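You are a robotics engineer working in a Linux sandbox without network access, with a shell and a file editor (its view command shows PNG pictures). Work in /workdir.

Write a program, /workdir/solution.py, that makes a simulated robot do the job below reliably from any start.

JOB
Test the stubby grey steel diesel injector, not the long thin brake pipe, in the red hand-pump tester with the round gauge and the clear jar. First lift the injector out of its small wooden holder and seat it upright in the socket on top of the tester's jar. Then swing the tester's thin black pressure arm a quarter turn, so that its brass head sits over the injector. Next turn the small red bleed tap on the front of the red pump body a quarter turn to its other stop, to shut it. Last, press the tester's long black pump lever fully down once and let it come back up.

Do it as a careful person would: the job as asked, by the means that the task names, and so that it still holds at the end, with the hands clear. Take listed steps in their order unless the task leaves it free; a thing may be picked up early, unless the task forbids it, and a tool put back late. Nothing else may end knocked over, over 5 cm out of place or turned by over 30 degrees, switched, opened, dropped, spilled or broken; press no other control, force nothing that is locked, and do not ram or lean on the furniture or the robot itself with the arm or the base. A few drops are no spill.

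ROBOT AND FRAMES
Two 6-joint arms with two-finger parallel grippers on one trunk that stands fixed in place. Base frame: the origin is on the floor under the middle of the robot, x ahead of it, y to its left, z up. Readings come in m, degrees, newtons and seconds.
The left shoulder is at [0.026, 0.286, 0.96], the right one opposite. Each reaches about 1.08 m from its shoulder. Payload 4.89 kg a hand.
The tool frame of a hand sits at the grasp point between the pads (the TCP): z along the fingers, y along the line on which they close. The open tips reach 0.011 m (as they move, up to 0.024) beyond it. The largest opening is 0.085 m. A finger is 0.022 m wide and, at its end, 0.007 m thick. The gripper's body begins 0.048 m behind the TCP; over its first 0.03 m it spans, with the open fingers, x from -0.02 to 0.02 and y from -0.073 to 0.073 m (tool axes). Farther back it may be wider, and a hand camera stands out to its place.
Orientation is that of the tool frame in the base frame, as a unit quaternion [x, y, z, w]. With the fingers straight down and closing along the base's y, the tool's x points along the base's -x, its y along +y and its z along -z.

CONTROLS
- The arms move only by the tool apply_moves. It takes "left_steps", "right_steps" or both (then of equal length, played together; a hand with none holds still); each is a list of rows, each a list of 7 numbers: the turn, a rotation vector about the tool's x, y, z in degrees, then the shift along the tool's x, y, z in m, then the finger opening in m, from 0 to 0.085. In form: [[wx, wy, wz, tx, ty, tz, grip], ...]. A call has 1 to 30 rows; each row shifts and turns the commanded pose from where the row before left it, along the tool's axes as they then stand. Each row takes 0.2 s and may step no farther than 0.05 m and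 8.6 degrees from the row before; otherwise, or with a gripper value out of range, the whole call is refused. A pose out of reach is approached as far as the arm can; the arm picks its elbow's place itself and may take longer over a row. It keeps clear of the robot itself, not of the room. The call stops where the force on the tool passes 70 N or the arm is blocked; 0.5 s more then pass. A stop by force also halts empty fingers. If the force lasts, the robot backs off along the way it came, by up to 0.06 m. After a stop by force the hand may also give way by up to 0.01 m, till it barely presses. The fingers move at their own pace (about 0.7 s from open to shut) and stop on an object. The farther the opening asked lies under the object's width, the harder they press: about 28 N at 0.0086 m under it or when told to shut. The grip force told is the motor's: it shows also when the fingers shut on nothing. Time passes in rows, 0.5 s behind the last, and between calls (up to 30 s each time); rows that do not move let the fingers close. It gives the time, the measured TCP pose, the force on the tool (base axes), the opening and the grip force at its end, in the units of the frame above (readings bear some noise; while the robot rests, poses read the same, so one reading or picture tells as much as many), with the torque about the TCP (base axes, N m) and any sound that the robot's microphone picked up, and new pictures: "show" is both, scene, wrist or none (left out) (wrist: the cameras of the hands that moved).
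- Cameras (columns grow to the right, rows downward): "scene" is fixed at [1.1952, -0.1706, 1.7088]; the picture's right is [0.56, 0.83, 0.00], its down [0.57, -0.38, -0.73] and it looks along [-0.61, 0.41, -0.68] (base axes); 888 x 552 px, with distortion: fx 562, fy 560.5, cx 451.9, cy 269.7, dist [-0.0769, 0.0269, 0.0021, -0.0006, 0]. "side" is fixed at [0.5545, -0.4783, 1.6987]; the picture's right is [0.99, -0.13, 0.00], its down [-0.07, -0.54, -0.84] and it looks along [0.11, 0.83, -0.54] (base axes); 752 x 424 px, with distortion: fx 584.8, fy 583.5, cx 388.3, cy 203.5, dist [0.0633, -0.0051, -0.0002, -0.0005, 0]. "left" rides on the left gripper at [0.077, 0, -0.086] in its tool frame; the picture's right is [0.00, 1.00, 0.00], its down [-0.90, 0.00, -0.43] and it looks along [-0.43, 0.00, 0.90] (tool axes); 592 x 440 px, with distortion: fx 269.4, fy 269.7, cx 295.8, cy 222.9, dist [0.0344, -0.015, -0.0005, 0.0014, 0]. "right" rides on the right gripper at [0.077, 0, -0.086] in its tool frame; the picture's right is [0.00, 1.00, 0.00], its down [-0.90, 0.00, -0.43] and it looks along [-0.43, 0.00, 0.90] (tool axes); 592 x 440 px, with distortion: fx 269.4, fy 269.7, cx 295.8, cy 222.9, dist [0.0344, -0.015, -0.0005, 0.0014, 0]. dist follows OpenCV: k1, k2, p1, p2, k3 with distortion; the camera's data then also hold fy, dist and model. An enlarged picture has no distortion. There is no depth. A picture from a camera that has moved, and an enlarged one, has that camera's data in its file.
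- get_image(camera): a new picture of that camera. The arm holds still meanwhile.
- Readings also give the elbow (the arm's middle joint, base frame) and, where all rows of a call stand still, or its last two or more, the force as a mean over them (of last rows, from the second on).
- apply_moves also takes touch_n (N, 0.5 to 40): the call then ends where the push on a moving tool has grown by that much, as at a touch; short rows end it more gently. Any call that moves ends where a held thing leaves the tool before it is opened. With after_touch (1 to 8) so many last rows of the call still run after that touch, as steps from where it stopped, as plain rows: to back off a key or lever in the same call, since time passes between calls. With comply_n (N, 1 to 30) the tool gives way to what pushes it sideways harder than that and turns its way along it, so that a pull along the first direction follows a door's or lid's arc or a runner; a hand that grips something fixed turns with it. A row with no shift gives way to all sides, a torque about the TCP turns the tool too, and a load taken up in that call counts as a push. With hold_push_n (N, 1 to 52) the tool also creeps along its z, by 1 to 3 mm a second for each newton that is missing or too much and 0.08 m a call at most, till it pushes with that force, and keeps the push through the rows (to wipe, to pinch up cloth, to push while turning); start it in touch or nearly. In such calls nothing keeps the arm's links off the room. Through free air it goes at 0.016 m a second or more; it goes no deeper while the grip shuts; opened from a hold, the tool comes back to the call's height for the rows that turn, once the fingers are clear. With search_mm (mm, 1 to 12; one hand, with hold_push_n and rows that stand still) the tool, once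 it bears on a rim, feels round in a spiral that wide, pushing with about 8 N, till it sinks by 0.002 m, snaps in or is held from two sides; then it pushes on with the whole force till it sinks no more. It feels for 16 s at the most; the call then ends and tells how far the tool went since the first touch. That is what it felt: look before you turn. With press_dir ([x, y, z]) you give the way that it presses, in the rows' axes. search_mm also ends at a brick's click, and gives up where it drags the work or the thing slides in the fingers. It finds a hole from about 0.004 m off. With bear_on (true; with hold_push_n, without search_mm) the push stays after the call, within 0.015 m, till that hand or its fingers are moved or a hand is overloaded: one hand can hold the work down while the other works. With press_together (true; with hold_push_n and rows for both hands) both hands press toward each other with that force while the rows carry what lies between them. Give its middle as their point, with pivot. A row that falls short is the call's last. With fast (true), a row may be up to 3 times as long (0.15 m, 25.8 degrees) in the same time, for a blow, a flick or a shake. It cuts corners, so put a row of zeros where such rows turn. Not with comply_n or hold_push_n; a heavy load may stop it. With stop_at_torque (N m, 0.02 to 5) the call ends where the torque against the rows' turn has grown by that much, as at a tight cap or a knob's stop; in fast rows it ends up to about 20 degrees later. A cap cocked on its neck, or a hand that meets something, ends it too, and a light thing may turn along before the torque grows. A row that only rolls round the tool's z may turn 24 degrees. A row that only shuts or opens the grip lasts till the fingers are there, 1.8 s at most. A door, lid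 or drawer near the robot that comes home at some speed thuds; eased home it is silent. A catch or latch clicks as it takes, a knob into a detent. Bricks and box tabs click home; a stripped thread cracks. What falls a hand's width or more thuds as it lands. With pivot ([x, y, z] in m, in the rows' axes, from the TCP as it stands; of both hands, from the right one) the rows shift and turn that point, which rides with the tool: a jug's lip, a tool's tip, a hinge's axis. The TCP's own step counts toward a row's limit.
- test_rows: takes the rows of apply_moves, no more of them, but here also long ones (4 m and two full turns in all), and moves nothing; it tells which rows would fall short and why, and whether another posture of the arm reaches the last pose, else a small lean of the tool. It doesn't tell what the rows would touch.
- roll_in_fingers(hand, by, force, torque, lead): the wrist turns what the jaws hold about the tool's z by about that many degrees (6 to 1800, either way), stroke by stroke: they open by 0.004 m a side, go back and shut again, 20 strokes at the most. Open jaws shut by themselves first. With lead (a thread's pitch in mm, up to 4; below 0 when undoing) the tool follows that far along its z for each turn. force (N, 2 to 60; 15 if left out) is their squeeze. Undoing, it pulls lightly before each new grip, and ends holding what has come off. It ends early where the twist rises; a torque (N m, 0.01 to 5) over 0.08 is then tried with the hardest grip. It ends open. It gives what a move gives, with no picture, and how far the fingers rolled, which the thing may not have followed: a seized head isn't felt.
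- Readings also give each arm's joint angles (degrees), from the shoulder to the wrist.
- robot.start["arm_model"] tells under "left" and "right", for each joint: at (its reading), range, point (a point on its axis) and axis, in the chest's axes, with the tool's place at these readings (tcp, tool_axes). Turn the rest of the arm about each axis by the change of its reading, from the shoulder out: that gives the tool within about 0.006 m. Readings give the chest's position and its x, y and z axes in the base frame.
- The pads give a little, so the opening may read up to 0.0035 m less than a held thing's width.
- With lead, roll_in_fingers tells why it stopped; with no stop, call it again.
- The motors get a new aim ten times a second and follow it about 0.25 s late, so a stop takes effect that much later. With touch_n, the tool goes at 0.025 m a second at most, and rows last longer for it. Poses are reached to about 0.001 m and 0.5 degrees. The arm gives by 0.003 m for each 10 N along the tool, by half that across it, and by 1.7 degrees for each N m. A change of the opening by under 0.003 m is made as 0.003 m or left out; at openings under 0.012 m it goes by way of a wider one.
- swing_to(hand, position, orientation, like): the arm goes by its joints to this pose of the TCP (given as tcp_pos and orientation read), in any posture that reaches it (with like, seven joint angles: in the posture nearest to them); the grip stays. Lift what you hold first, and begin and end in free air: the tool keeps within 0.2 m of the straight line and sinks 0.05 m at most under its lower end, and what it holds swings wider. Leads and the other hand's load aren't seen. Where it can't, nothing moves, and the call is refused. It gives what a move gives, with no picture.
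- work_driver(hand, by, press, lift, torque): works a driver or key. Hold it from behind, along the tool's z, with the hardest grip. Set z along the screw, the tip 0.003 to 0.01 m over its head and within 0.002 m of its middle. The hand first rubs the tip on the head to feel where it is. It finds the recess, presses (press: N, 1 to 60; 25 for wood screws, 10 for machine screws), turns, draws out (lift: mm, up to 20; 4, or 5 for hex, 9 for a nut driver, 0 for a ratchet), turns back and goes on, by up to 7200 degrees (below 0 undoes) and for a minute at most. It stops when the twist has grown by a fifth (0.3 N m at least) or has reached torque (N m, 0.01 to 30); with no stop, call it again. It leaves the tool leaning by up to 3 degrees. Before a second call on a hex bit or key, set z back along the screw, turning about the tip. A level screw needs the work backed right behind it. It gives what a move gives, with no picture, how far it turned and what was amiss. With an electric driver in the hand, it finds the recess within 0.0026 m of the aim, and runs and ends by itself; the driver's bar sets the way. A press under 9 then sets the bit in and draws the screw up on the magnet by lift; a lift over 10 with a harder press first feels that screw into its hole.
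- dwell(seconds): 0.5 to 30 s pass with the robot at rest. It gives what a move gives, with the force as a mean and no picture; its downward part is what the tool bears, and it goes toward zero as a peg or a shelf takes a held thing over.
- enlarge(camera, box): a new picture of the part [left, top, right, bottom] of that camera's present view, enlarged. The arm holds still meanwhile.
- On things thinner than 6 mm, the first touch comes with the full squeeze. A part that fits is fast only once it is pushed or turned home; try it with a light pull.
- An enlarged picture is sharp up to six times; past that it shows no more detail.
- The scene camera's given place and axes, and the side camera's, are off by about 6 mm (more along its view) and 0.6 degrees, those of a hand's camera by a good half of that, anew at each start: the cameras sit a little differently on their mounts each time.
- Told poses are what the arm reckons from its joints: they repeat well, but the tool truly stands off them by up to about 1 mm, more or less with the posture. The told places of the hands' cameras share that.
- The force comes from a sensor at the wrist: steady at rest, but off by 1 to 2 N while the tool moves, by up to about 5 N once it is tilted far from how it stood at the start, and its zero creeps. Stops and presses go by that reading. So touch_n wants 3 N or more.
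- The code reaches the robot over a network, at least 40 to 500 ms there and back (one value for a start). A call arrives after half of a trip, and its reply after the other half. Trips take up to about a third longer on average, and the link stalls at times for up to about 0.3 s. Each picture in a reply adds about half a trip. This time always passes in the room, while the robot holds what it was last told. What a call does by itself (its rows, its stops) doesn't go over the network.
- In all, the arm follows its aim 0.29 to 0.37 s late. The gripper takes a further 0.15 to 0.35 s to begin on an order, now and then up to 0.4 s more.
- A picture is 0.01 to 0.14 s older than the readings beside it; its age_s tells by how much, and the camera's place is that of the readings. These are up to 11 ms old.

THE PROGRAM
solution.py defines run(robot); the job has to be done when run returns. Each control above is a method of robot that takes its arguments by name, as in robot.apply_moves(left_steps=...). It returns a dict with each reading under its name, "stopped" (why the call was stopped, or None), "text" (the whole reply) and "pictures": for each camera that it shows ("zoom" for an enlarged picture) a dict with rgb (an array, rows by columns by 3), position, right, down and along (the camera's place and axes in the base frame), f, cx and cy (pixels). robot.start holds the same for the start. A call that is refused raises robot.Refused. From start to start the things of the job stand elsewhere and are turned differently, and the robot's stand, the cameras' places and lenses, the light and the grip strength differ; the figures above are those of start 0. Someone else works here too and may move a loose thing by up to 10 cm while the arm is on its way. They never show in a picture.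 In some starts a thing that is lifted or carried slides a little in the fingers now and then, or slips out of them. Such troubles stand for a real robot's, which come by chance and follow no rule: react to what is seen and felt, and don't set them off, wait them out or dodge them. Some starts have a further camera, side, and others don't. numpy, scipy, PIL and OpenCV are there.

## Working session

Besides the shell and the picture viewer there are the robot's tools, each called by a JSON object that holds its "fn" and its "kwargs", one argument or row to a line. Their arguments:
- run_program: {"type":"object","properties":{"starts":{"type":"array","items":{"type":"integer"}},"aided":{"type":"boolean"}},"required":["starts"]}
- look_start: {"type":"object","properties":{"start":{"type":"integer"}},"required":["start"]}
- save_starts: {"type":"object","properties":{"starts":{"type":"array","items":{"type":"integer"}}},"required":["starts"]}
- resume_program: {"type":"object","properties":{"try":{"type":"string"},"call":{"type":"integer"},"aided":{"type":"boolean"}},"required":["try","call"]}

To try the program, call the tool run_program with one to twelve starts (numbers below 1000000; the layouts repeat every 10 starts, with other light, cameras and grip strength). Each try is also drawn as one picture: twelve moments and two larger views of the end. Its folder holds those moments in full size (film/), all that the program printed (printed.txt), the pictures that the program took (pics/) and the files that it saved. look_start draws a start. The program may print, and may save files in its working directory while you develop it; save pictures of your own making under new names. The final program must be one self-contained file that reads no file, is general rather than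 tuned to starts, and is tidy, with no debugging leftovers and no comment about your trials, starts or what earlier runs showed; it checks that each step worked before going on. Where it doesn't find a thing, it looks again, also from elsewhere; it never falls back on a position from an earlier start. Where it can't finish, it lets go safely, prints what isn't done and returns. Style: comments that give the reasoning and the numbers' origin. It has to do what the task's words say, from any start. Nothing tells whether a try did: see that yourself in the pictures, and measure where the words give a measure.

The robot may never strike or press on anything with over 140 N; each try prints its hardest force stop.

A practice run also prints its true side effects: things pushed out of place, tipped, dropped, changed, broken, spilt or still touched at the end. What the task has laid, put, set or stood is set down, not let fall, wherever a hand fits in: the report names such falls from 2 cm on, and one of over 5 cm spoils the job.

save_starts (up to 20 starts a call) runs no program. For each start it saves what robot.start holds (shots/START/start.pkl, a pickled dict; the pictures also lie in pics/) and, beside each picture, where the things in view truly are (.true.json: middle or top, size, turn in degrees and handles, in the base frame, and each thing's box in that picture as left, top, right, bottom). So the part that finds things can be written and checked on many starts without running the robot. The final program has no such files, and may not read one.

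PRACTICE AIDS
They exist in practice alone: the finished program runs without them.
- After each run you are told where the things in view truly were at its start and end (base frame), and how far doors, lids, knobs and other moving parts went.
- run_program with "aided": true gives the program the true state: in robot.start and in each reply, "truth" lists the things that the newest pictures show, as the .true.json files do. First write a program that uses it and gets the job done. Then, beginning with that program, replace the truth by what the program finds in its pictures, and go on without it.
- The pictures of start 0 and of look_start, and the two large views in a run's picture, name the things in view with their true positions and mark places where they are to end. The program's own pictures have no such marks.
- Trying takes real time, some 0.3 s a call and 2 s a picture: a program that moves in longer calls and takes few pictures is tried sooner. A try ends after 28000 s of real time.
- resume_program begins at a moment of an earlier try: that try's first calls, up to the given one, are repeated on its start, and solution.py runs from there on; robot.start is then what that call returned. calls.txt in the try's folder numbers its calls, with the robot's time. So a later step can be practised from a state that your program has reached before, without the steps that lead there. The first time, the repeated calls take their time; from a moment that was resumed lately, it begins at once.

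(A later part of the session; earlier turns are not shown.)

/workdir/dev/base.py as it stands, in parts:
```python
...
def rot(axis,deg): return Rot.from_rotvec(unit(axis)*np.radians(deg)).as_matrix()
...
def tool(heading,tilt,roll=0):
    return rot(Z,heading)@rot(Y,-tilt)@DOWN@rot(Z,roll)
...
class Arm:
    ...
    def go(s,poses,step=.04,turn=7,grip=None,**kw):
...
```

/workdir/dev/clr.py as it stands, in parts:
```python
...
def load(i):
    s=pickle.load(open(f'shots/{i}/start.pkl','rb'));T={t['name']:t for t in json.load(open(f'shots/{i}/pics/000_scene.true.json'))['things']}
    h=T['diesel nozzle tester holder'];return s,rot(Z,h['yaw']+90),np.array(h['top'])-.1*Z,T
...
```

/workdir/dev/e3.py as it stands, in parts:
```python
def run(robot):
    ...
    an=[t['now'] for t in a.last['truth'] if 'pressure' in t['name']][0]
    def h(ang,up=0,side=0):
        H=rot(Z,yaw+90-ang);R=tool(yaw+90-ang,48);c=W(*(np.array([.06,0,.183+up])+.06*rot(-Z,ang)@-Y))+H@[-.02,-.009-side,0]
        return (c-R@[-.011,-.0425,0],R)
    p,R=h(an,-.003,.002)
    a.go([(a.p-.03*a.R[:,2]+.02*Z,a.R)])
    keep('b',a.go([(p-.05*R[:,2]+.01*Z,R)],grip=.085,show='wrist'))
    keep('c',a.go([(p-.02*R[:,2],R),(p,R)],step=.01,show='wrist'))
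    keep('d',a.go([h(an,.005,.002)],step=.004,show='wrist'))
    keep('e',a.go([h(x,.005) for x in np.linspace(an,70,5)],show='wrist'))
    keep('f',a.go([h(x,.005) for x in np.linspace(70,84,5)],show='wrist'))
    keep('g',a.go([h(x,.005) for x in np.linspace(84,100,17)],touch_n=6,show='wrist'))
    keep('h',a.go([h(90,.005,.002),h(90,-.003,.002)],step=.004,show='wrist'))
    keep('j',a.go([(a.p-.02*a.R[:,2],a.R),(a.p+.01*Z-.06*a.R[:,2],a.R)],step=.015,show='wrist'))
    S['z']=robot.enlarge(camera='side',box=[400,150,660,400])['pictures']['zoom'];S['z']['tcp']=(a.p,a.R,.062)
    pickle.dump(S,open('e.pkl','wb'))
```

View /tmp/m1.png

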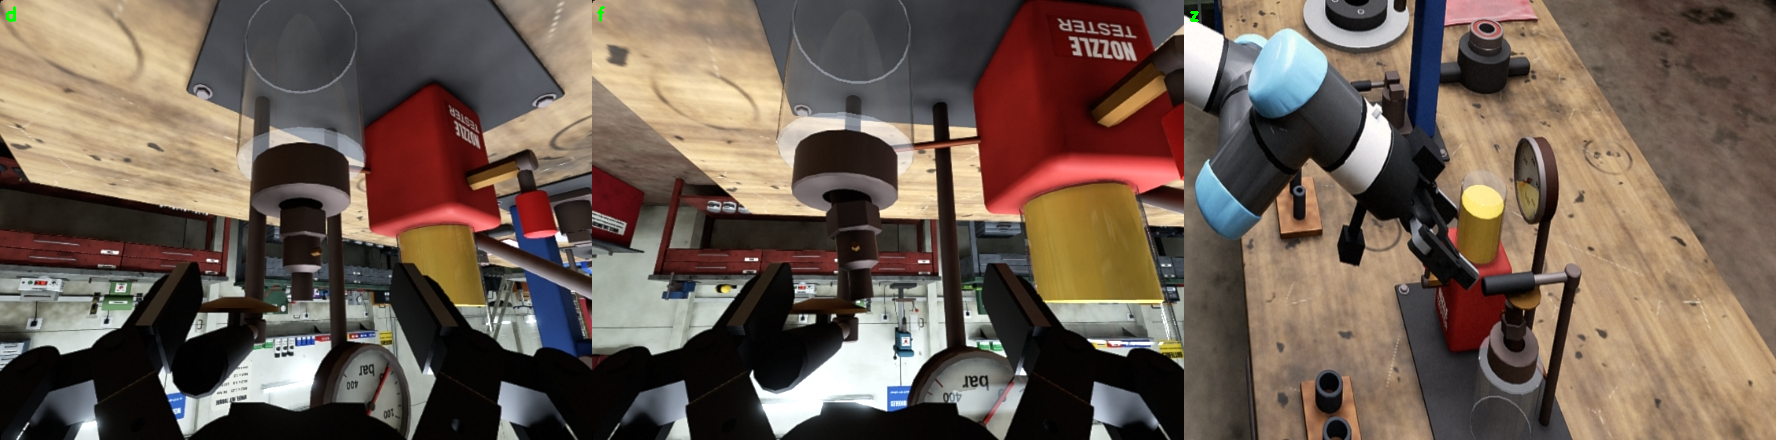

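```bash
cd /workdir; sed -i 's/\.183+up/.186+up/; s/,\.005,\.002)/,.008,.002)/g; s/h(x,\.005)/h(x,.008)/g' dev/e3.py; cat dev/base.py dev/e3.py > solution.py
```

```text
(no output)
```

{"fn": "resume_program", "kwargs": {
  "try": "003_start0",
  "call": 9,
  "aided": true
}}

```text
start 0: the program ran to its end; ended at 44 s after 12 calls; force stops 0; side effects: none; picture: runs/006_start0/film.png
truly, at the start (base frame, m): diesel injector middle [0.7, 0.228, 0.912], turned 0.0 degrees; diesel nozzle tester holder top [0.92, 0.17, 0.96], turned -90.0 degrees; diesel nozzle tester pressure pipe middle [0.98, 0.111, 1.06], turned to 0.0 degrees (shut 0.0, open 90.0); diesel nozzle tester bleed tap middle [0.848, 0.3, 0.975], turned to 90.0 degrees (shut 0.0, open 90.0); diesel nozzle tester pump lever middle [0.836, 0.37, 1.037], turned to -0.0 degrees (shut 0.0, open 35.0)
truly, at the end (base frame, m): diesel injector middle [0.919, 0.17, 1.0], turned -1.0 degrees; diesel nozzle tester holder top [0.92, 0.17, 0.96], turned -90.0 degrees; diesel nozzle tester pressure pipe middle [0.921, 0.17, 1.06], turned to 90.0 degrees (shut 0.0, open 90.0); diesel nozzle tester bleed tap middle [0.848, 0.3, 0.975], turned to 90.0 degrees (shut 0.0, open 90.0); diesel nozzle tester pump lever middle [0.836, 0.37, 1.037], turned to -0.0 degrees (shut 0.0, open 35.0); diesel nozzle tester sealing head middle [0.92, 0.17, 1.045], slid to 0.0022 (shut 0.0, open 0.008); diesel nozzle tester bar gauge needle middle [0.95, 0.258, 1.102], turned to -0.0 degrees (shut 0.0, open 270.0); nozzle holder middle [0.7, 0.198, 0.878], turned -90.0 degrees; springs drawer middle [0.802, 0.295, 0.745], slid to 0.0 (shut 0.0, open 0.351); cut brake pipe middle [0.7,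 0.575, 0.942], turned 0.0 degrees; pipe holder middle [0.7, 0.55, 0.886], turned -90.0 degrees
truly, parts that move: diesel nozzle tester pressure pipe turns from 0 (shut) to 90 (open) degrees: 0 at the start, 0 to 90 on the way, 90 at the end; diesel nozzle tester bleed tap turns from 0 (shut) to 90 (open) degrees: 90 at the start, 90 to 90 on the way, 90 at the end; diesel nozzle tester pump lever turns from 0 (shut) to 35 (open) degrees: -0 at the start, -0 to -0 on the way, -0 at the end; diesel nozzle tester bar gauge needle turns from 0 (shut) to 270 (open) degrees: -0 at the start, -0 to -0 on the way, -0 at the end; diesel nozzle tester sealing head slides from 0 (shut) to 8 (open) mm: -0 at the start, -0 to 3 on the way, 2.2 at the end; springs drawer slides from 0 (shut) to 351 (open) mm: 0 at the start, 0 to 0 on the way, 0 at the end
t=21.8 p [0.9654 0.0588 1.1509] err mm [-0.   0.6  1. ] deg 0.30 F [1.2, 3.1, -1.5] w 0.0 19.8 
t=26.6 p [0.908  0.1031 1.08  ] err mm [-1.2 -0.2  4.9] deg 0.75 F [1.7, 0.7, 5.5] w 0.0 19.7 
    a [([0.919, 0.17, 1.0], 0), ('pipe', 56.8), (' tap', 90.0), ('ever', -0.0), ('head', -0.0), ('edle', -0.0)]
t=27.8 p [0.8874 0.0979 1.1212] err mm [0.2 0.3 0.2] deg 0.26 F [1.7, 3.0, -1.8] w 0.0 20.1 
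t=29.2 p [0.8587 0.1289 1.0787] err mm [0.1 0.7 0.4] deg 0.38 F [2.2, 3.5, -0.7] w 0.0853 0.0 
    b [([0.919, 0.17, 1.0], 0), ('pipe', 56.8), (' tap', 90.0), ('ever', -0.0), ('head', -0.0), ('edle', -0.0)]
t=31.4 p [0.8899 0.1484 1.035 ] err mm [ 0.2 -0.1  0.2] deg 0.38 F [1.5, 3.7, -0.5] w 0.0848 0.0 
    c [([0.919, 0.17, 1.0], 0), ('pipe', 56.8), (' tap', 90.0), ('ever', -0.0), ('head', -0.0), ('edle', -0.0)]
t=32.9 p [0.8894 0.1474 1.0411] err mm [-0.3 -1.1 -4.7] deg 0.61 F [2.0, -0.3, -7.9] w 0.0853 0.5 
    d [([0.919, 0.17, 1.0], 0), ('pipe', 56.8), (' tap', 90.0), ('ever', -0.0), ('head', 0.0028), ('edle', -0.0)]
t=34.8 p [0.8853 0.1678 1.0418] err mm [-1.2 -3.8 -4. ] deg 0.73 F [-0.6, -6.0, -10.6] w 0.0853 1.1 
    e [([0.919, 0.17, 1.0], 0), ('pipe', 67.7), (' tap', 90.0), ('ever', -0.0), ('head', 0.003), ('edle', -0.0)]
t=36.7 p [0.8874 0.1908 1.042 ] err mm [-2.2 -3.4 -3.8] deg 0.90 F [-5.8, -6.2, -11.1] w 0.0855 0.6 
    f [([0.919, 0.17, 1.0], 0), ('pipe', 81.6), (' tap', 90.0), ('ever', -0.0), ('head', 0.003), ('edle', -0.0)]
t=40.0 p [0.8916 0.2037 1.0419] err mm [ -8.2 -14.5  -3.9] deg 6.25 F [-1.4, 0.1, -4.2] w 0.0853 0.5 stopped in row 13 (left hand): the force on the tool changed by as much as was asked; the commanded pose now lies on the row's line, as far along as the tool got
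    g [([0.919, 0.17, 1.0], 0), ('pipe', 90.0), (' tap', 90.0), ('ever', -0.0), ('head', 0.0022), ('edle', -0.0)]
t=41.9 p [0.8939 0.2023 1.0352] err mm [1.3 0.8 0.4] deg 0.28 F [0.3, 3.2, -2.5] w 0.0853 0.0 
    h [([0.919, 0.17, 1.0], 0), ('pipe', 90.0), (' tap', 90.0), ('ever', -0.0), ('head', 0.0022), ('edle', -0.0)]
t=43.9 p [0.8501 0.2036 1.0855] err mm [0.9 1.1 0.3] deg 0.36 F [0.1, 3.1, -2.5] w 0.0848 0.0 
    j [([0.919, 0.17, 1.0], 0), ('pipe', 90.0), (' tap', 90.0), ('ever', -0.0), ('head', 0.0022), ('edle', -0.0)]
```

```bash
cd /workdir; cat > dev/e4.py <<'E'
def run(robot):
    import builtins,io,contextlib
    S={};log=[]
    buf=io.StringIO()
    with contextlib.redirect_stdout(buf): body(robot,S,log)
    open('moves.txt','w').write(buf.getvalue());open('log.txt','w').write('\n'.join(log)+'\n')
    S['start']=robot.start
    pickle.dump(S,open('e.pkl','wb'))
def body(robot,S,log):
    T={t['name']:t for t in robot.start['truth']}
    h=T['diesel nozzle tester holder'];yaw=h['yaw']+90;RT=rot(Z,yaw);O=np.array(h['top'])-.1*Z
    W=lambda *p:O+RT@np.array(p)
    hand='left' if O[1]>-.3 else 'right'
    a=Arm(robot,hand)
    def keep(n,r):
        S[n]=r['pictures'][hand];S[n]['tcp']=(a.p,a.R,r[hand+'_grip_width']);S[n]['truth']=r['truth'];S[n]['hand']=hand
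        T.update({t['name']:t for t in r['truth']});t=T['diesel injector']
        log.append(f"{n} t={r['time']} inj {np.round(RT.T@(t['centre']-O),3)} tilt {t['tilt']} yaw {t['yaw']-yaw} rel {np.round(RT.T@(t['centre']-a.p),3)} w {r[hand+'_grip_width']} {r[hand+'_grasp_force']} hold {T.get('nozzle holder',{}).get('centre')} {r['stopped'] or ''} {[l for l in r['text'].splitlines() if 'sound' in l or 'heard' in l]}")
    keep('A',a.go([(W(-.22,.03,.37),tool(yaw-10,10))],show='wrist'))
    keep('B',a.go([(W(-.10,0,.26),tool(yaw+30,35))],show='wrist'))
    R=tool(yaw,30);g=lambda:np.array(T['diesel injector']['centre'])+.014*Z
    keep('C0',a.go([(g()+.15*Z-.05*RT@X,tool(yaw,15))],show='wrist'))
    keep('C',a.go([(g()+.06*Z-.02*RT@X,R)],show='wrist'))
    keep('D',a.go([(g()+.05*Z,R),(g(),R)],step=.015,grip=.06,show='wrist'))
    g=g();a.go([(g,R)]);a.go([(g,R)],grip=0)
    keep('lift',a.go([(g+.035*Z,R)],step=.01,show='wrist'))
    s=W(0,0,.154)
    keep('via',a.go([(W(-.17,0,.2),R)],step=.025,show='wrist'))
    keep('over',a.go([(s+.046*Z,R)],step=.025,show='wrist'))
    d=np.array(T['diesel injector']['centre'])-a.p;d[2]=0
    if a.last[hand+'_grip_width']>.005:
        keep('low',a.go([(s-d+.032*Z,R)],show='wrist'))
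        keep('in',a.go([(s-d-.004*Z,R)],step=.003,touch_n=6,show='wrist'))
    a.go([(a.p,a.R)],grip=.05)
    keep('up',a.go([(s+.04*Z-.06*R[:,2],R)],step=.02,show='both'));S['end']=a.last['pictures']['scene']
E
cat dev/base.py dev/e4.py > solution.py
```

```text
(no output)
```

{"fn": "run_program", "kwargs": {
  "starts": [1,2,3,4,5,6,7,8,9,10,11,12],
  "aided": true
}}

```text
start 1: the program ran to its end; ended at 30 s after 14 calls; force stops 0; side effects: none; picture: runs/007_start1/film.png
truly, at the start (base frame, m): diesel injector middle [0.624, 0.058, 0.912], turned -45.0 degrees; diesel nozzle tester holder top [0.771, -0.106, 0.96], turned -135.0 degrees; diesel nozzle tester pressure pipe middle [0.771, -0.19, 1.06], turned to 0.0 degrees (shut 0.0, open 90.0); diesel nozzle tester bleed tap middle [0.812, 0.037, 0.975], turned to 90.0 degrees (shut 0.0, open 90.0); diesel nozzle tester pump lever middle [0.853, 0.096, 1.037], turned to -0.0 degrees (shut 0.0, open 35.0)
truly, at the end (base frame, m): diesel injector middle [0.771, -0.105, 1.0], turned -45.0 degrees; diesel nozzle tester holder top [0.771, -0.106, 0.96], turned -135.0 degrees; diesel nozzle tester pressure pipe middle [0.771, -0.19, 1.06], turned to 0.0 degrees (shut 0.0, open 90.0); diesel nozzle tester bleed tap middle [0.812, 0.037, 0.975], turned to 90.0 degrees (shut 0.0, open 90.0); diesel nozzle tester pump lever middle [0.853, 0.096, 1.037], turned to -0.0 degrees (shut 0.0, open 35.0); diesel nozzle tester bar gauge needle middle [0.854, -0.064, 1.102], turned to -0.0 degrees (shut 0.0, open 270.0); diesel nozzle tester sealing head middle [0.771, -0.191, 1.043], slid to -0.0 (shut 0.0, open 0.008); nozzle holder middle [0.602, 0.037, 0.878], turned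 -135.0 degrees; springs drawer middle [0.776, 0.066, 0.745], slid to 0.0 (shut 0.0, open 0.351)
truly, parts that move: diesel nozzle tester pressure pipe turns from 0 (shut) to 90 (open) degrees: 0 at the start, 0 to 0 on the way, 0 at the end; diesel nozzle tester bleed tap turns from 0 (shut) to 90 (open) degrees: 90 at the start, 90 to 90 on the way, 90 at the end; diesel nozzle tester pump lever turns from 0 (shut) to 35 (open) degrees: -0 at the start, -0 to -0 on the way, -0 at the end; diesel nozzle tester bar gauge needle turns from 0 (shut) to 270 (open) degrees: -0 at the start, -0 to -0 on the way, -0 at the end; diesel nozzle tester sealing head slides from 0 (shut) to 8 (open) mm: -0 at the start, -0 to -0 on the way, -0 at the end; springs drawer slides from 0 (shut) to 351 (open) mm: 0 at the start, 0 to 0 on the way, 0 at the end

start 2: the program ran to its end; ended at 27 s after 14 calls; force stops 0; side effects: none; picture: runs/007_start2/film.png
truly, at the start (base frame, m): diesel injector middle [0.65, 0.274, 0.912], turned 0.0 degrees; diesel nozzle tester holder top [0.87, 0.17, 0.96], turned -90.0 degrees; diesel nozzle tester pressure pipe middle [0.93, 0.111, 1.06], turned to 0.0 degrees (shut 0.0, open 90.0); diesel nozzle tester bleed tap middle [0.798, 0.3, 0.975], turned to 90.0 degrees (shut 0.0, open 90.0); diesel nozzle tester pump lever middle [0.786, 0.37, 1.037], turned to -0.0 degrees (shut 0.0, open 35.0)
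truly, at the end (base frame, m): diesel injector middle [0.87, 0.17, 1.0], turned 0.0 degrees; diesel nozzle tester holder top [0.87, 0.17, 0.96], turned -90.0 degrees; diesel nozzle tester pressure pipe middle [0.93, 0.111, 1.06], turned to 0.0 degrees (shut 0.0, open 90.0); diesel nozzle tester bleed tap middle [0.798, 0.3, 0.975], turned to 90.0 degrees (shut 0.0, open 90.0); diesel nozzle tester pump lever middle [0.786, 0.37, 1.037], turned to -0.0 degrees (shut 0.0, open 35.0); diesel nozzle tester bar gauge needle middle [0.9, 0.258, 1.102], turned to -0.0 degrees (shut 0.0, open 270.0); diesel nozzle tester sealing head middle [0.93, 0.11, 1.043], slid to -0.0 (shut 0.0, open 0.008); nozzle holder middle [0.65, 0.244, 0.878], turned -90.0 degrees; springs drawer middle [0.752, 0.295, 0.745], slid to 0.0 (shut 0.0, open 0.351)
truly, parts that move: diesel nozzle tester pressure pipe turns from 0 (shut) to 90 (open) degrees: 0 at the start, 0 to 0 on the way, 0 at the end; diesel nozzle tester bleed tap turns from 0 (shut) to 90 (open) degrees: 90 at the start, 90 to 90 on the way, 90 at the end; diesel nozzle tester pump lever turns from 0 (shut) to 35 (open) degrees: -0 at the start, -0 to -0 on the way, -0 at the end; diesel nozzle tester bar gauge needle turns from 0 (shut) to 270 (open) degrees: -0 at the start, -0 to -0 on the way, -0 at the end; diesel nozzle tester sealing head slides from 0 (shut) to 8 (open) mm: -0 at the start, -0 to -0 on the way, -0 at the end; springs drawer slides from 0 (shut) to 351 (open) mm: 0 at the start, 0 to 0 on the way, 0 at the end

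start 3: the program ran to its end; ended at 27 s after 14 calls; force stops 0; side effects: none; picture: runs/007_start3/film.png
truly, at the start (base frame, m): diesel injector middle [0.749, 0.1, 0.912], turned 0.0 degrees; diesel nozzle tester holder top [0.92, 0.17, 0.96], turned -90.0 degrees; diesel nozzle tester pressure pipe middle [0.98, 0.111, 1.06], turned to 0.0 degrees (shut 0.0, open 90.0); diesel nozzle tester bleed tap middle [0.848, 0.3, 0.975], turned to 90.0 degrees (shut 0.0, open 90.0); diesel nozzle tester pump lever middle [0.836, 0.37, 1.037], turned to -0.0 degrees (shut 0.0, open 35.0)
truly, at the end (base frame, m): diesel injector middle [0.92, 0.17, 1.0], turned 0.0 degrees; diesel nozzle tester holder top [0.92, 0.17, 0.96], turned -90.0 degrees; diesel nozzle tester pressure pipe middle [0.98, 0.111, 1.06], turned to 0.0 degrees (shut 0.0, open 90.0); diesel nozzle tester bleed tap middle [0.848, 0.3, 0.975], turned to 90.0 degrees (shut 0.0, open 90.0); diesel nozzle tester pump lever middle [0.836, 0.37, 1.037], turned to -0.0 degrees (shut 0.0, open 35.0); diesel nozzle tester bar gauge needle middle [0.95, 0.258, 1.102], turned to -0.0 degrees (shut 0.0, open 270.0); diesel nozzle tester sealing head middle [0.98, 0.11, 1.043], slid to -0.0 (shut 0.0, open 0.008); nozzle holder middle [0.749, 0.07, 0.878], turned -90.0 degrees; springs drawer middle [0.802, 0.295, 0.745], slid to 0.0 (shut 0.0, open 0.351)
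truly, parts that move: diesel nozzle tester pressure pipe turns from 0 (shut) to 90 (open) degrees: 0 at the start, 0 to 0 on the way, 0 at the end; diesel nozzle tester bleed tap turns from 0 (shut) to 90 (open) degrees: 90 at the start, 90 to 90 on the way, 90 at the end; diesel nozzle tester pump lever turns from 0 (shut) to 35 (open) degrees: -0 at the start, -0 to -0 on the way, -0 at the end; diesel nozzle tester bar gauge needle turns from 0 (shut) to 270 (open) degrees: -0 at the start, -0 to -0 on the way, -0 at the end; diesel nozzle tester sealing head slides from 0 (shut) to 8 (open) mm: -0 at the start, -0 to -0 on the way, -0 at the end; springs drawer slides from 0 (shut) to 351 (open) mm: 0 at the start, 0 to 0 on the way, 0 at the end

start 4: the program ran to its end; ended at 30 s after 14 calls; force stops 0; side effects: none; picture: runs/007_start4/film.png
truly, at the start (base frame, m): diesel injector middle [0.61, 0.026, 0.912], turned -45.0 degrees; diesel nozzle tester holder top [0.841, -0.106, 0.96], turned -135.0 degrees; diesel nozzle tester pressure pipe middle [0.842, -0.19, 1.06], turned to 0.0 degrees (shut 0.0, open 90.0); diesel nozzle tester bleed tap middle [0.882, 0.037, 0.975], turned to 90.0 degrees (shut 0.0, open 90.0); diesel nozzle tester pump lever middle [0.924, 0.095, 1.037], turned to -0.0 degrees (shut 0.0, open 35.0)
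truly, at the end (base frame, m): diesel injector middle [0.84, -0.105, 1.0], turned -45.0 degrees; diesel nozzle tester holder top [0.841, -0.106, 0.96], turned -135.0 degrees; diesel nozzle tester pressure pipe middle [0.842, -0.19, 1.06], turned to 0.0 degrees (shut 0.0, open 90.0); diesel nozzle tester bleed tap middle [0.882, 0.037, 0.975], turned to 90.0 degrees (shut 0.0, open 90.0); diesel nozzle tester pump lever middle [0.924, 0.095, 1.037], turned to -0.0 degrees (shut 0.0, open 35.0); diesel nozzle tester bar gauge needle middle [0.925, -0.065, 1.102], turned to -0.0 degrees (shut 0.0, open 270.0); diesel nozzle tester sealing head middle [0.841, -0.191, 1.043], slid to -0.0 (shut 0.0, open 0.008); nozzle holder middle [0.589, 0.005, 0.878], turned -135.0 degrees; springs drawer middle [0.847, 0.066, 0.745], slid to 0.0 (shut 0.0, open 0.351)
truly, parts that move: diesel nozzle tester pressure pipe turns from 0 (shut) to 90 (open) degrees: 0 at the start, 0 to 0 on the way, 0 at the end; diesel nozzle tester bleed tap turns from 0 (shut) to 90 (open) degrees: 90 at the start, 90 to 90 on the way, 90 at the end; diesel nozzle tester pump lever turns from 0 (shut) to 35 (open) degrees: -0 at the start, -0 to -0 on the way, -0 at the end; diesel nozzle tester bar gauge needle turns from 0 (shut) to 270 (open) degrees: -0 at the start, -0 to -0 on the way, -0 at the end; diesel nozzle tester sealing head slides from 0 (shut) to 8 (open) mm: -0 at the start, -0 to -0 on the way, -0 at the end; springs drawer slides from 0 (shut) to 351 (open) mm: 0 at the start, 0 to 0 on the way, 0 at the end

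start 5: the program ran to its end; ended at 30 s after 14 calls; force stops 0; side effects: none; picture: runs/007_start5/film.png
truly, at the start (base frame, m): diesel injector middle [0.678, 0.113, 0.912], turned -45.0 degrees; diesel nozzle tester holder top [0.841, -0.035, 0.96], turned -135.0 degrees; diesel nozzle tester pressure pipe middle [0.842, -0.119, 1.06], turned to 0.0 degrees (shut 0.0, open 90.0); diesel nozzle tester bleed tap middle [0.882, 0.108, 0.975], turned to 90.0 degrees (shut 0.0, open 90.0); diesel nozzle tester pump lever middle [0.924, 0.166, 1.037], turned to -0.0 degrees (shut 0.0, open 35.0)
truly, at the end (base frame, m): diesel injector middle [0.841, -0.035, 1.0], turned -45.0 degrees; diesel nozzle tester holder top [0.841, -0.035, 0.96], turned -135.0 degrees; diesel nozzle tester pressure pipe middle [0.842, -0.119, 1.06], turned to 0.0 degrees (shut 0.0, open 90.0); diesel nozzle tester bleed tap middle [0.882, 0.108, 0.975], turned to 90.0 degrees (shut 0.0, open 90.0); diesel nozzle tester pump lever middle [0.924, 0.166, 1.037], turned to -0.0 degrees (shut 0.0, open 35.0); diesel nozzle tester bar gauge needle middle [0.925, 0.007, 1.102], turned to -0.0 degrees (shut 0.0, open 270.0); diesel nozzle tester sealing head middle [0.842, -0.12, 1.043], slid to -0.0 (shut 0.0, open 0.008); nozzle holder middle [0.657, 0.091, 0.878], turned -135.0 degrees; springs drawer middle [0.847, 0.137, 0.745], slid to 0.0 (shut 0.0, open 0.351)
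truly, parts that move: diesel nozzle tester pressure pipe turns from 0 (shut) to 90 (open) degrees: 0 at the start, 0 to 0 on the way, 0 at the end; diesel nozzle tester bleed tap turns from 0 (shut) to 90 (open) degrees: 90 at the start, 90 to 90 on the way, 90 at the end; diesel nozzle tester pump lever turns from 0 (shut) to 35 (open) degrees: -0 at the start, -0 to -0 on the way, -0 at the end; diesel nozzle tester bar gauge needle turns from 0 (shut) to 270 (open) degrees: -0 at the start, -0 to -0 on the way, -0 at the end; diesel nozzle tester sealing head slides from 0 (shut) to 8 (open) mm: -0 at the start, -0 to -0 on the way, -0 at the end; springs drawer slides from 0 (shut) to 351 (open) mm: 0 at the start, 0 to 0 on the way, 0 at the end

start 6: the program ran to its end; ended at 28 s after 14 calls; force stops 0; side effects: none; picture: runs/007_start6/film.png
truly, at the start (base frame, m): diesel injector middle [0.555, -0.413, 0.912], turned -45.0 degrees; diesel nozzle tester holder top [0.736, -0.495, 0.96], turned -135.0 degrees; diesel nozzle tester pressure pipe middle [0.736, -0.579, 1.06], turned to 0.0 degrees (shut 0.0, open 90.0); diesel nozzle tester bleed tap middle [0.777, -0.352, 0.975], turned to 90.0 degrees (shut 0.0, open 90.0); diesel nozzle tester pump lever middle [0.818, -0.293, 1.037], turned to -0.0 degrees (shut 0.0, open 35.0)
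truly, at the end (base frame, m): diesel injector middle [0.735, -0.495, 1.0], turned -45.0 degrees; diesel nozzle tester holder top [0.736, -0.495, 0.96], turned -135.0 degrees; diesel nozzle tester pressure pipe middle [0.736, -0.579, 1.06], turned to 0.0 degrees (shut 0.0, open 90.0); diesel nozzle tester bleed tap middle [0.777, -0.352, 0.975], turned to 90.0 degrees (shut 0.0, open 90.0); diesel nozzle tester pump lever middle [0.818, -0.293, 1.037], turned to -0.0 degrees (shut 0.0, open 35.0); diesel nozzle tester bar gauge needle middle [0.819, -0.453, 1.102], turned to -0.0 degrees (shut 0.0, open 270.0); diesel nozzle tester sealing head middle [0.736, -0.58, 1.043], slid to -0.0 (shut 0.0, open 0.008); nozzle holder middle [0.534, -0.435, 0.878], turned -135.0 degrees; springs drawer middle [0.741, -0.323, 0.745], slid to 0.0 (shut 0.0, open 0.351)
truly, parts that move: diesel nozzle tester pressure pipe turns from 0 (shut) to 90 (open) degrees: 0 at the start, 0 to 0 on the way, 0 at the end; diesel nozzle tester bleed tap turns from 0 (shut) to 90 (open) degrees: 90 at the start, 90 to 90 on the way, 90 at the end; diesel nozzle tester pump lever turns from 0 (shut) to 35 (open) degrees: -0 at the start, -0 to -0 on the way, -0 at the end; diesel nozzle tester bar gauge needle turns from 0 (shut) to 270 (open) degrees: -0 at the start, -0 to -0 on the way, -0 at the end; diesel nozzle tester sealing head slides from 0 (shut) to 8 (open) mm: -0 at the start, -0 to -0 on the way, -0 at the end; springs drawer slides from 0 (shut) to 351 (open) mm: 0 at the start, 0 to 0 on the way, 0 at the end

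start 7: the program ran to its end; ended at 28 s after 14 calls; force stops 0; side effects: none; picture: runs/007_start7/film.png
truly, at the start (base frame, m): diesel injector middle [0.583, 0.1, 0.912], turned 0.0 degrees; diesel nozzle tester holder top [0.87, 0.17, 0.96], turned -90.0 degrees; diesel nozzle tester pressure pipe middle [0.93, 0.111, 1.06], turned to 0.0 degrees (shut 0.0, open 90.0); diesel nozzle tester bleed tap middle [0.798, 0.3, 0.975], turned to 90.0 degrees (shut 0.0, open 90.0); diesel nozzle tester pump lever middle [0.786, 0.37, 1.037], turned to -0.0 degrees (shut 0.0, open 35.0)
truly, at the end (base frame, m): diesel injector middle [0.869, 0.17, 1.0], turned 0.0 degrees; diesel nozzle tester holder top [0.87, 0.17, 0.96], turned -90.0 degrees; diesel nozzle tester pressure pipe middle [0.93, 0.111, 1.06], turned to 0.0 degrees (shut 0.0, open 90.0); diesel nozzle tester bleed tap middle [0.798, 0.3, 0.975], turned to 90.0 degrees (shut 0.0, open 90.0); diesel nozzle tester pump lever middle [0.786, 0.37, 1.037], turned to -0.0 degrees (shut 0.0, open 35.0); diesel nozzle tester bar gauge needle middle [0.9, 0.258, 1.102], turned to -0.0 degrees (shut 0.0, open 270.0); diesel nozzle tester sealing head middle [0.93, 0.11, 1.043], slid to -0.0 (shut 0.0, open 0.008); nozzle holder middle [0.583, 0.07, 0.878], turned -90.0 degrees; springs drawer middle [0.752, 0.295, 0.745], slid to 0.0 (shut 0.0, open 0.351)
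truly, parts that move: diesel nozzle tester pressure pipe turns from 0 (shut) to 90 (open) degrees: 0 at the start, 0 to 0 on the way, 0 at the end; diesel nozzle tester bleed tap turns from 0 (shut) to 90 (open) degrees: 90 at the start, 90 to 90 on the way, 90 at the end; diesel nozzle tester pump lever turns from 0 (shut) to 35 (open) degrees: -0 at the start, -0 to -0 on the way, -0 at the end; diesel nozzle tester bar gauge needle turns from 0 (shut) to 270 (open) degrees: -0 at the start, -0 to -0 on the way, -0 at the end; diesel nozzle tester sealing head slides from 0 (shut) to 8 (open) mm: -0 at the start, -0 to -0 on the way, -0 at the end; springs drawer slides from 0 (shut) to 351 (open) mm: 0 at the start, 0 to 0 on the way, 0 at the end

start 8: the program ran to its end; ended at 27 s after 14 calls; force stops 0; side effects: none; picture: runs/007_start8/film.png
truly, at the start (base frame, m): diesel injector middle [0.7, 0.206, 0.912], turned 0.0 degrees; diesel nozzle tester holder top [0.92, 0.17, 0.96], turned -90.0 degrees; diesel nozzle tester pressure pipe middle [0.98, 0.111, 1.06], turned to 0.0 degrees (shut 0.0, open 90.0); diesel nozzle tester bleed tap middle [0.848, 0.3, 0.975], turned to 90.0 degrees (shut 0.0, open 90.0); diesel nozzle tester pump lever middle [0.836, 0.37, 1.037], turned to -0.0 degrees (shut 0.0, open 35.0)
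truly, at the end (base frame, m): diesel injector middle [0.92, 0.17, 1.0], turned 0.0 degrees; diesel nozzle tester holder top [0.92, 0.17, 0.96], turned -90.0 degrees; diesel nozzle tester pressure pipe middle [0.98, 0.111, 1.06], turned to 0.0 degrees (shut 0.0, open 90.0); diesel nozzle tester bleed tap middle [0.848, 0.3, 0.975], turned to 90.0 degrees (shut 0.0, open 90.0); diesel nozzle tester pump lever middle [0.836, 0.37, 1.037], turned to -0.0 degrees (shut 0.0, open 35.0); diesel nozzle tester bar gauge needle middle [0.95, 0.258, 1.102], turned to -0.0 degrees (shut 0.0, open 270.0); diesel nozzle tester sealing head middle [0.98, 0.11, 1.043], slid to -0.0 (shut 0.0, open 0.008); nozzle holder middle [0.7, 0.176, 0.878], turned -90.0 degrees; springs drawer middle [0.802, 0.295, 0.745], slid to 0.0 (shut 0.0, open 0.351)
truly, parts that move: diesel nozzle tester pressure pipe turns from 0 (shut) to 90 (open) degrees: 0 at the start, 0 to 0 on the way, 0 at the end; diesel nozzle tester bleed tap turns from 0 (shut) to 90 (open) degrees: 90 at the start, 90 to 90 on the way, 90 at the end; diesel nozzle tester pump lever turns from 0 (shut) to 35 (open) degrees: -0 at the start, -0 to -0 on the way, -0 at the end; diesel nozzle tester bar gauge needle turns from 0 (shut) to 270 (open) degrees: -0 at the start, -0 to -0 on the way, -0 at the end; diesel nozzle tester sealing head slides from 0 (shut) to 8 (open) mm: -0 at the start, -0 to -0 on the way, -0 at the end; springs drawer slides from 0 (shut) to 351 (open) mm: 0 at the start, 0 to 0 on the way, 0 at the end

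start 9: the program ran to its end; ended at 26 s after 14 calls; force stops 0; side effects: none; picture: runs/007_start9/film.png
truly, at the start (base frame, m): diesel injector middle [0.598, -0.038, 0.912], turned -45.0 degrees; diesel nozzle tester holder top [0.771, -0.176, 0.96], turned -135.0 degrees; diesel nozzle tester pressure pipe middle [0.772, -0.261, 1.06], turned to 0.0 degrees (shut 0.0, open 90.0); diesel nozzle tester bleed tap middle [0.812, -0.034, 0.975], turned to 90.0 degrees (shut 0.0, open 90.0); diesel nozzle tester pump lever middle [0.853, 0.025, 1.037], turned to -0.0 degrees (shut 0.0, open 35.0)
truly, at the end (base frame, m): diesel injector middle [0.77, -0.177, 1.0], turned -45.0 degrees; diesel nozzle tester holder top [0.771, -0.176, 0.96], turned -135.0 degrees; diesel nozzle tester pressure pipe middle [0.772, -0.261, 1.06], turned to 0.0 degrees (shut 0.0, open 90.0); diesel nozzle tester bleed tap middle [0.812, -0.034, 0.975], turned to 90.0 degrees (shut 0.0, open 90.0); diesel nozzle tester pump lever middle [0.853, 0.025, 1.037], turned to -0.0 degrees (shut 0.0, open 35.0); diesel nozzle tester bar gauge needle middle [0.854, -0.135, 1.102], turned to -0.0 degrees (shut 0.0, open 270.0); diesel nozzle tester sealing head middle [0.771, -0.261, 1.043], slid to -0.0 (shut 0.0, open 0.008); nozzle holder middle [0.577, -0.059, 0.878], turned -135.0 degrees; springs drawer middle [0.776, -0.005, 0.745], slid to 0.0 (shut 0.0, open 0.351)
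truly, parts that move: diesel nozzle tester pressure pipe turns from 0 (shut) to 90 (open) degrees: 0 at the start, 0 to 0 on the way, 0 at the end; diesel nozzle tester bleed tap turns from 0 (shut) to 90 (open) degrees: 90 at the start, 90 to 90 on the way, 90 at the end; diesel nozzle tester pump lever turns from 0 (shut) to 35 (open) degrees: -0 at the start, -0 to -0 on the way, -0 at the end; diesel nozzle tester bar gauge needle turns from 0 (shut) to 270 (open) degrees: -0 at the start, -0 to -0 on the way, -0 at the end; diesel nozzle tester sealing head slides from 0 (shut) to 8 (open) mm: -0 at the start, -0 to -0 on the way, -0 at the end; springs drawer slides from 0 (shut) to 351 (open) mm: 0 at the start, 0 to 0 on the way, 0 at the end

start 10: the program ran to its end; ended at 29 s after 14 calls; force stops 0; side effects: none; picture: runs/007_start10/film.png
truly, at the start (base frame, m): diesel injector middle [0.7, 0.228, 0.912], turned 0.0 degrees; diesel nozzle tester holder top [0.92, 0.17, 0.96], turned -90.0 degrees; diesel nozzle tester pressure pipe middle [0.98, 0.111, 1.06], turned to 0.0 degrees (shut 0.0, open 90.0); diesel nozzle tester bleed tap middle [0.848, 0.3, 0.975], turned to 90.0 degrees (shut 0.0, open 90.0); diesel nozzle tester pump lever middle [0.836, 0.37, 1.037], turned to -0.0 degrees (shut 0.0, open 35.0)
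truly, at the end (base frame, m): diesel injector middle [0.92, 0.17, 1.0], turned 0.0 degrees; diesel nozzle tester holder top [0.92, 0.17, 0.96], turned -90.0 degrees; diesel nozzle tester pressure pipe middle [0.98, 0.111, 1.06], turned to 0.0 degrees (shut 0.0, open 90.0); diesel nozzle tester bleed tap middle [0.848, 0.3, 0.975], turned to 90.0 degrees (shut 0.0, open 90.0); diesel nozzle tester pump lever middle [0.836, 0.37, 1.037], turned to -0.0 degrees (shut 0.0, open 35.0); diesel nozzle tester bar gauge needle middle [0.95, 0.258, 1.102], turned to -0.0 degrees (shut 0.0, open 270.0); diesel nozzle tester sealing head middle [0.98, 0.11, 1.043], slid to -0.0 (shut 0.0, open 0.008); nozzle holder middle [0.7, 0.198, 0.878], turned -90.0 degrees; springs drawer middle [0.802, 0.295, 0.745], slid to 0.0 (shut 0.0, open 0.351)
truly, parts that move: diesel nozzle tester pressure pipe turns from 0 (shut) to 90 (open) degrees: 0 at the start, 0 to 0 on the way, 0 at the end; diesel nozzle tester bleed tap turns from 0 (shut) to 90 (open) degrees: 90 at the start, 90 to 90 on the way, 90 at the end; diesel nozzle tester pump lever turns from 0 (shut) to 35 (open) degrees: -0 at the start, -0 to -0 on the way, -0 at the end; diesel nozzle tester bar gauge needle turns from 0 (shut) to 270 (open) degrees: -0 at the start, -0 to -0 on the way, -0 at the end; diesel nozzle tester sealing head slides from 0 (shut) to 8 (open) mm: -0 at the start, -0 to -0 on the way, -0 at the end; springs drawer slides from 0 (shut) to 351 (open) mm: 0 at the start, 0 to 0 on the way, 0 at the end

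start 11: the program ran to its end; ended at 30 s after 14 calls; force stops 0; side effects: none; picture: runs/007_start11/film.png
truly, at the start (base frame, m): diesel injector middle [0.624, 0.058, 0.912], turned -45.0 degrees; diesel nozzle tester holder top [0.771, -0.106, 0.96], turned -135.0 degrees; diesel nozzle tester pressure pipe middle [0.771, -0.19, 1.06], turned to 0.0 degrees (shut 0.0, open 90.0); diesel nozzle tester bleed tap middle [0.812, 0.037, 0.975], turned to 90.0 degrees (shut 0.0, open 90.0); diesel nozzle tester pump lever middle [0.853, 0.096, 1.037], turned to -0.0 degrees (shut 0.0, open 35.0)
truly, at the end (base frame, m): diesel injector middle [0.77, -0.104, 1.0], turned -45.0 degrees; diesel nozzle tester holder top [0.771, -0.106, 0.96], turned -135.0 degrees; diesel nozzle tester pressure pipe middle [0.771, -0.19, 1.06], turned to 0.0 degrees (shut 0.0, open 90.0); diesel nozzle tester bleed tap middle [0.812, 0.037, 0.975], turned to 90.0 degrees (shut 0.0, open 90.0); diesel nozzle tester pump lever middle [0.853, 0.096, 1.037], turned to -0.0 degrees (shut 0.0, open 35.0); diesel nozzle tester bar gauge needle middle [0.854, -0.064, 1.102], turned to -0.0 degrees (shut 0.0, open 270.0); diesel nozzle tester sealing head middle [0.771, -0.191, 1.043], slid to -0.0 (shut 0.0, open 0.008); nozzle holder middle [0.602, 0.037, 0.878], turned -135.0 degrees; springs drawer middle [0.776, 0.066, 0.745], slid to 0.0 (shut 0.0, open 0.351)
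truly, parts that move: diesel nozzle tester pressure pipe turns from 0 (shut) to 90 (open) degrees: 0 at the start, 0 to 0 on the way, 0 at the end; diesel nozzle tester bleed tap turns from 0 (shut) to 90 (open) degrees: 90 at the start, 90 to 90 on the way, 90 at the end; diesel nozzle tester pump lever turns from 0 (shut) to 35 (open) degrees: -0 at the start, -0 to -0 on the way, -0 at the end; diesel nozzle tester bar gauge needle turns from 0 (shut) to 270 (open) degrees: -0 at the start, -0 to -0 on the way, -0 at the end; diesel nozzle tester sealing head slides from 0 (shut) to 8 (open) mm: -0 at the start, -0 to -0 on the way, -0 at the end; springs drawer slides from 0 (shut) to 351 (open) mm: 0 at the start, 0 to 0 on the way, 0 at the end

start 12: the program ran to its end; ended at 29 s after 14 calls; force stops 0; side effects: none; picture: runs/007_start12/film.png
truly, at the start (base frame, m): diesel injector middle [0.65, 0.274, 0.912], turned 0.0 degrees; diesel nozzle tester holder top [0.87, 0.17, 0.96], turned -90.0 degrees; diesel nozzle tester pressure pipe middle [0.93, 0.111, 1.06], turned to 0.0 degrees (shut 0.0, open 90.0); diesel nozzle tester bleed tap middle [0.798, 0.3, 0.975], turned to 90.0 degrees (shut 0.0, open 90.0); diesel nozzle tester pump lever middle [0.786, 0.37, 1.037], turned to -0.0 degrees (shut 0.0, open 35.0)
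truly, at the end (base frame, m): diesel injector middle [0.87, 0.169, 1.0], turned 0.0 degrees; diesel nozzle tester holder top [0.87, 0.17, 0.96], turned -90.0 degrees; diesel nozzle tester pressure pipe middle [0.93, 0.111, 1.06], turned to 0.0 degrees (shut 0.0, open 90.0); diesel nozzle tester bleed tap middle [0.798, 0.3, 0.975], turned to 90.0 degrees (shut 0.0, open 90.0); diesel nozzle tester pump lever middle [0.786, 0.37, 1.037], turned to -0.0 degrees (shut 0.0, open 35.0); diesel nozzle tester bar gauge needle middle [0.9, 0.258, 1.102], turned to -0.0 degrees (shut 0.0, open 270.0); diesel nozzle tester sealing head middle [0.93, 0.11, 1.043], slid to -0.0 (shut 0.0, open 0.008); nozzle holder middle [0.65, 0.244, 0.878], turned -90.0 degrees; springs drawer middle [0.752, 0.295, 0.745], slid to 0.0 (shut 0.0, open 0.351)
truly, parts that move: diesel nozzle tester pressure pipe turns from 0 (shut) to 90 (open) degrees: 0 at the start, 0 to 0 on the way, 0 at the end; diesel nozzle tester bleed tap turns from 0 (shut) to 90 (open) degrees: 90 at the start, 90 to 90 on the way, 90 at the end; diesel nozzle tester pump lever turns from 0 (shut) to 35 (open) degrees: -0 at the start, -0 to -0 on the way, -0 at the end; diesel nozzle tester bar gauge needle turns from 0 (shut) to 270 (open) degrees: -0 at the start, -0 to -0 on the way, -0 at the end; diesel nozzle tester sealing head slides from 0 (shut) to 8 (open) mm: -0 at the start, -0 to -0 on the way, -0 at the end; springs drawer slides from 0 (shut) to 351 (open) mm: 0 at the start, 0 to 0 on the way, 0 at the end
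```

```bash
cd /workdir; for i in $(seq 1 12); do echo "$i: $(grep -E '^(lift|via|low)' runs/007_start$i/log.txt | sed -E 's/.*tilt ([0-9]+) .*rel (\[[^]]*\]) w ([0-9.]+) ([0-9.]+).*/\1 \2 \3 \4/' | tr -s ' ' | tr '\n' '|')"; done; python3 - <<'E'
import pickle,cv2,numpy as np
ims=[]
for i,k in [(2,'A'),(3,'B'),(6,'C0'),(7,'C'),(9,'D'),(11,'up')]:
    S=pickle.load(open(f'/workdir/runs/007_start{i}/e.pkl','rb'));ims.append(S[k]['rgb'][...,::-1])
cv2.imwrite('/tmp/m1.png',np.vstack([np.hstack(ims[:3]),np.hstack(ims[3:])]))
E
```

```text
1: 0 [-0. -0.001 -0.014] 0.0252 34.8|0 [ 0. -0. -0.014] 0.0252 34.8|0 [ 0. -0.001 -0.014] 0.0252 35.1|
2: 0 [ 0. 0.001 -0.014] 0.0253 44.7|0 [ 0. 0. -0.014] 0.0253 44.3|0 [ 0.001 0. -0.014] 0.0253 45.1|
3: 0 [ 0. -0.001 -0.014] 0.0252 21.6|0 [-0. -0.001 -0.014] 0.0252 21.4|0 [ 0.001 -0.001 -0.014] 0.0252 22.0|
4: 0 [ 0.001 0. -0.013] 0.0252 36.4|0 [ 0. 0.001 -0.014] 0.0252 36.6|0 [ 0.001 -0. -0.014] 0.0252 36.4|
5: 0 [-0. 0. -0.015] 0.0253 26.3|0 [-0. -0. -0.014] 0.0253 26.7|0 [-0.001 0. -0.015] 0.0253 26.5|
6: 0 [ 0.001 0. -0.014] 0.0253 27.1|0 [ 0.001 0. -0.015] 0.0253 27.0|0 [ 0.001 -0. -0.015] 0.0253 26.9|
7: 0 [ 0.001 0.001 -0.013] 0.0252 21.9|0 [ 0. -0. -0.014] 0.0252 21.8|0 [ 0. 0. -0.013] 0.0252 21.8|
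8: 0 [ 0. 0. -0.014] 0.0252 38.4|0 [ 0.001 -0. -0.014] 0.0252 38.4|0 [ 0.001 -0.001 -0.014] 0.0252 38.8|
9: 0 [-0. 0.001 -0.014] 0.0252 39.3|0 [-0. 0. -0.014] 0.0252 39.8|0 [ 0. 0. -0.014] 0.0252 39.8|
10: 0 [ 0. -0. -0.015] 0.0252 22.5|0 [ 0. -0.001 -0.015] 0.0252 22.2|0 [ 0. 0. -0.014] 0.0252 22.9|
11: 0 [ 0. -0. -0.014] 0.0252 33.5|0 [-0. 0. -0.014] 0.0252 33.6|0 [ 0. 0. -0.014] 0.0252 33.5|
12: 0 [ 0. 0. -0.014] 0.0252 34.5|0 [ 0.001 0.001 -0.014] 0.0252 35.1|0 [ 0.001 0. -0.014] 0.0252 34.7|
```

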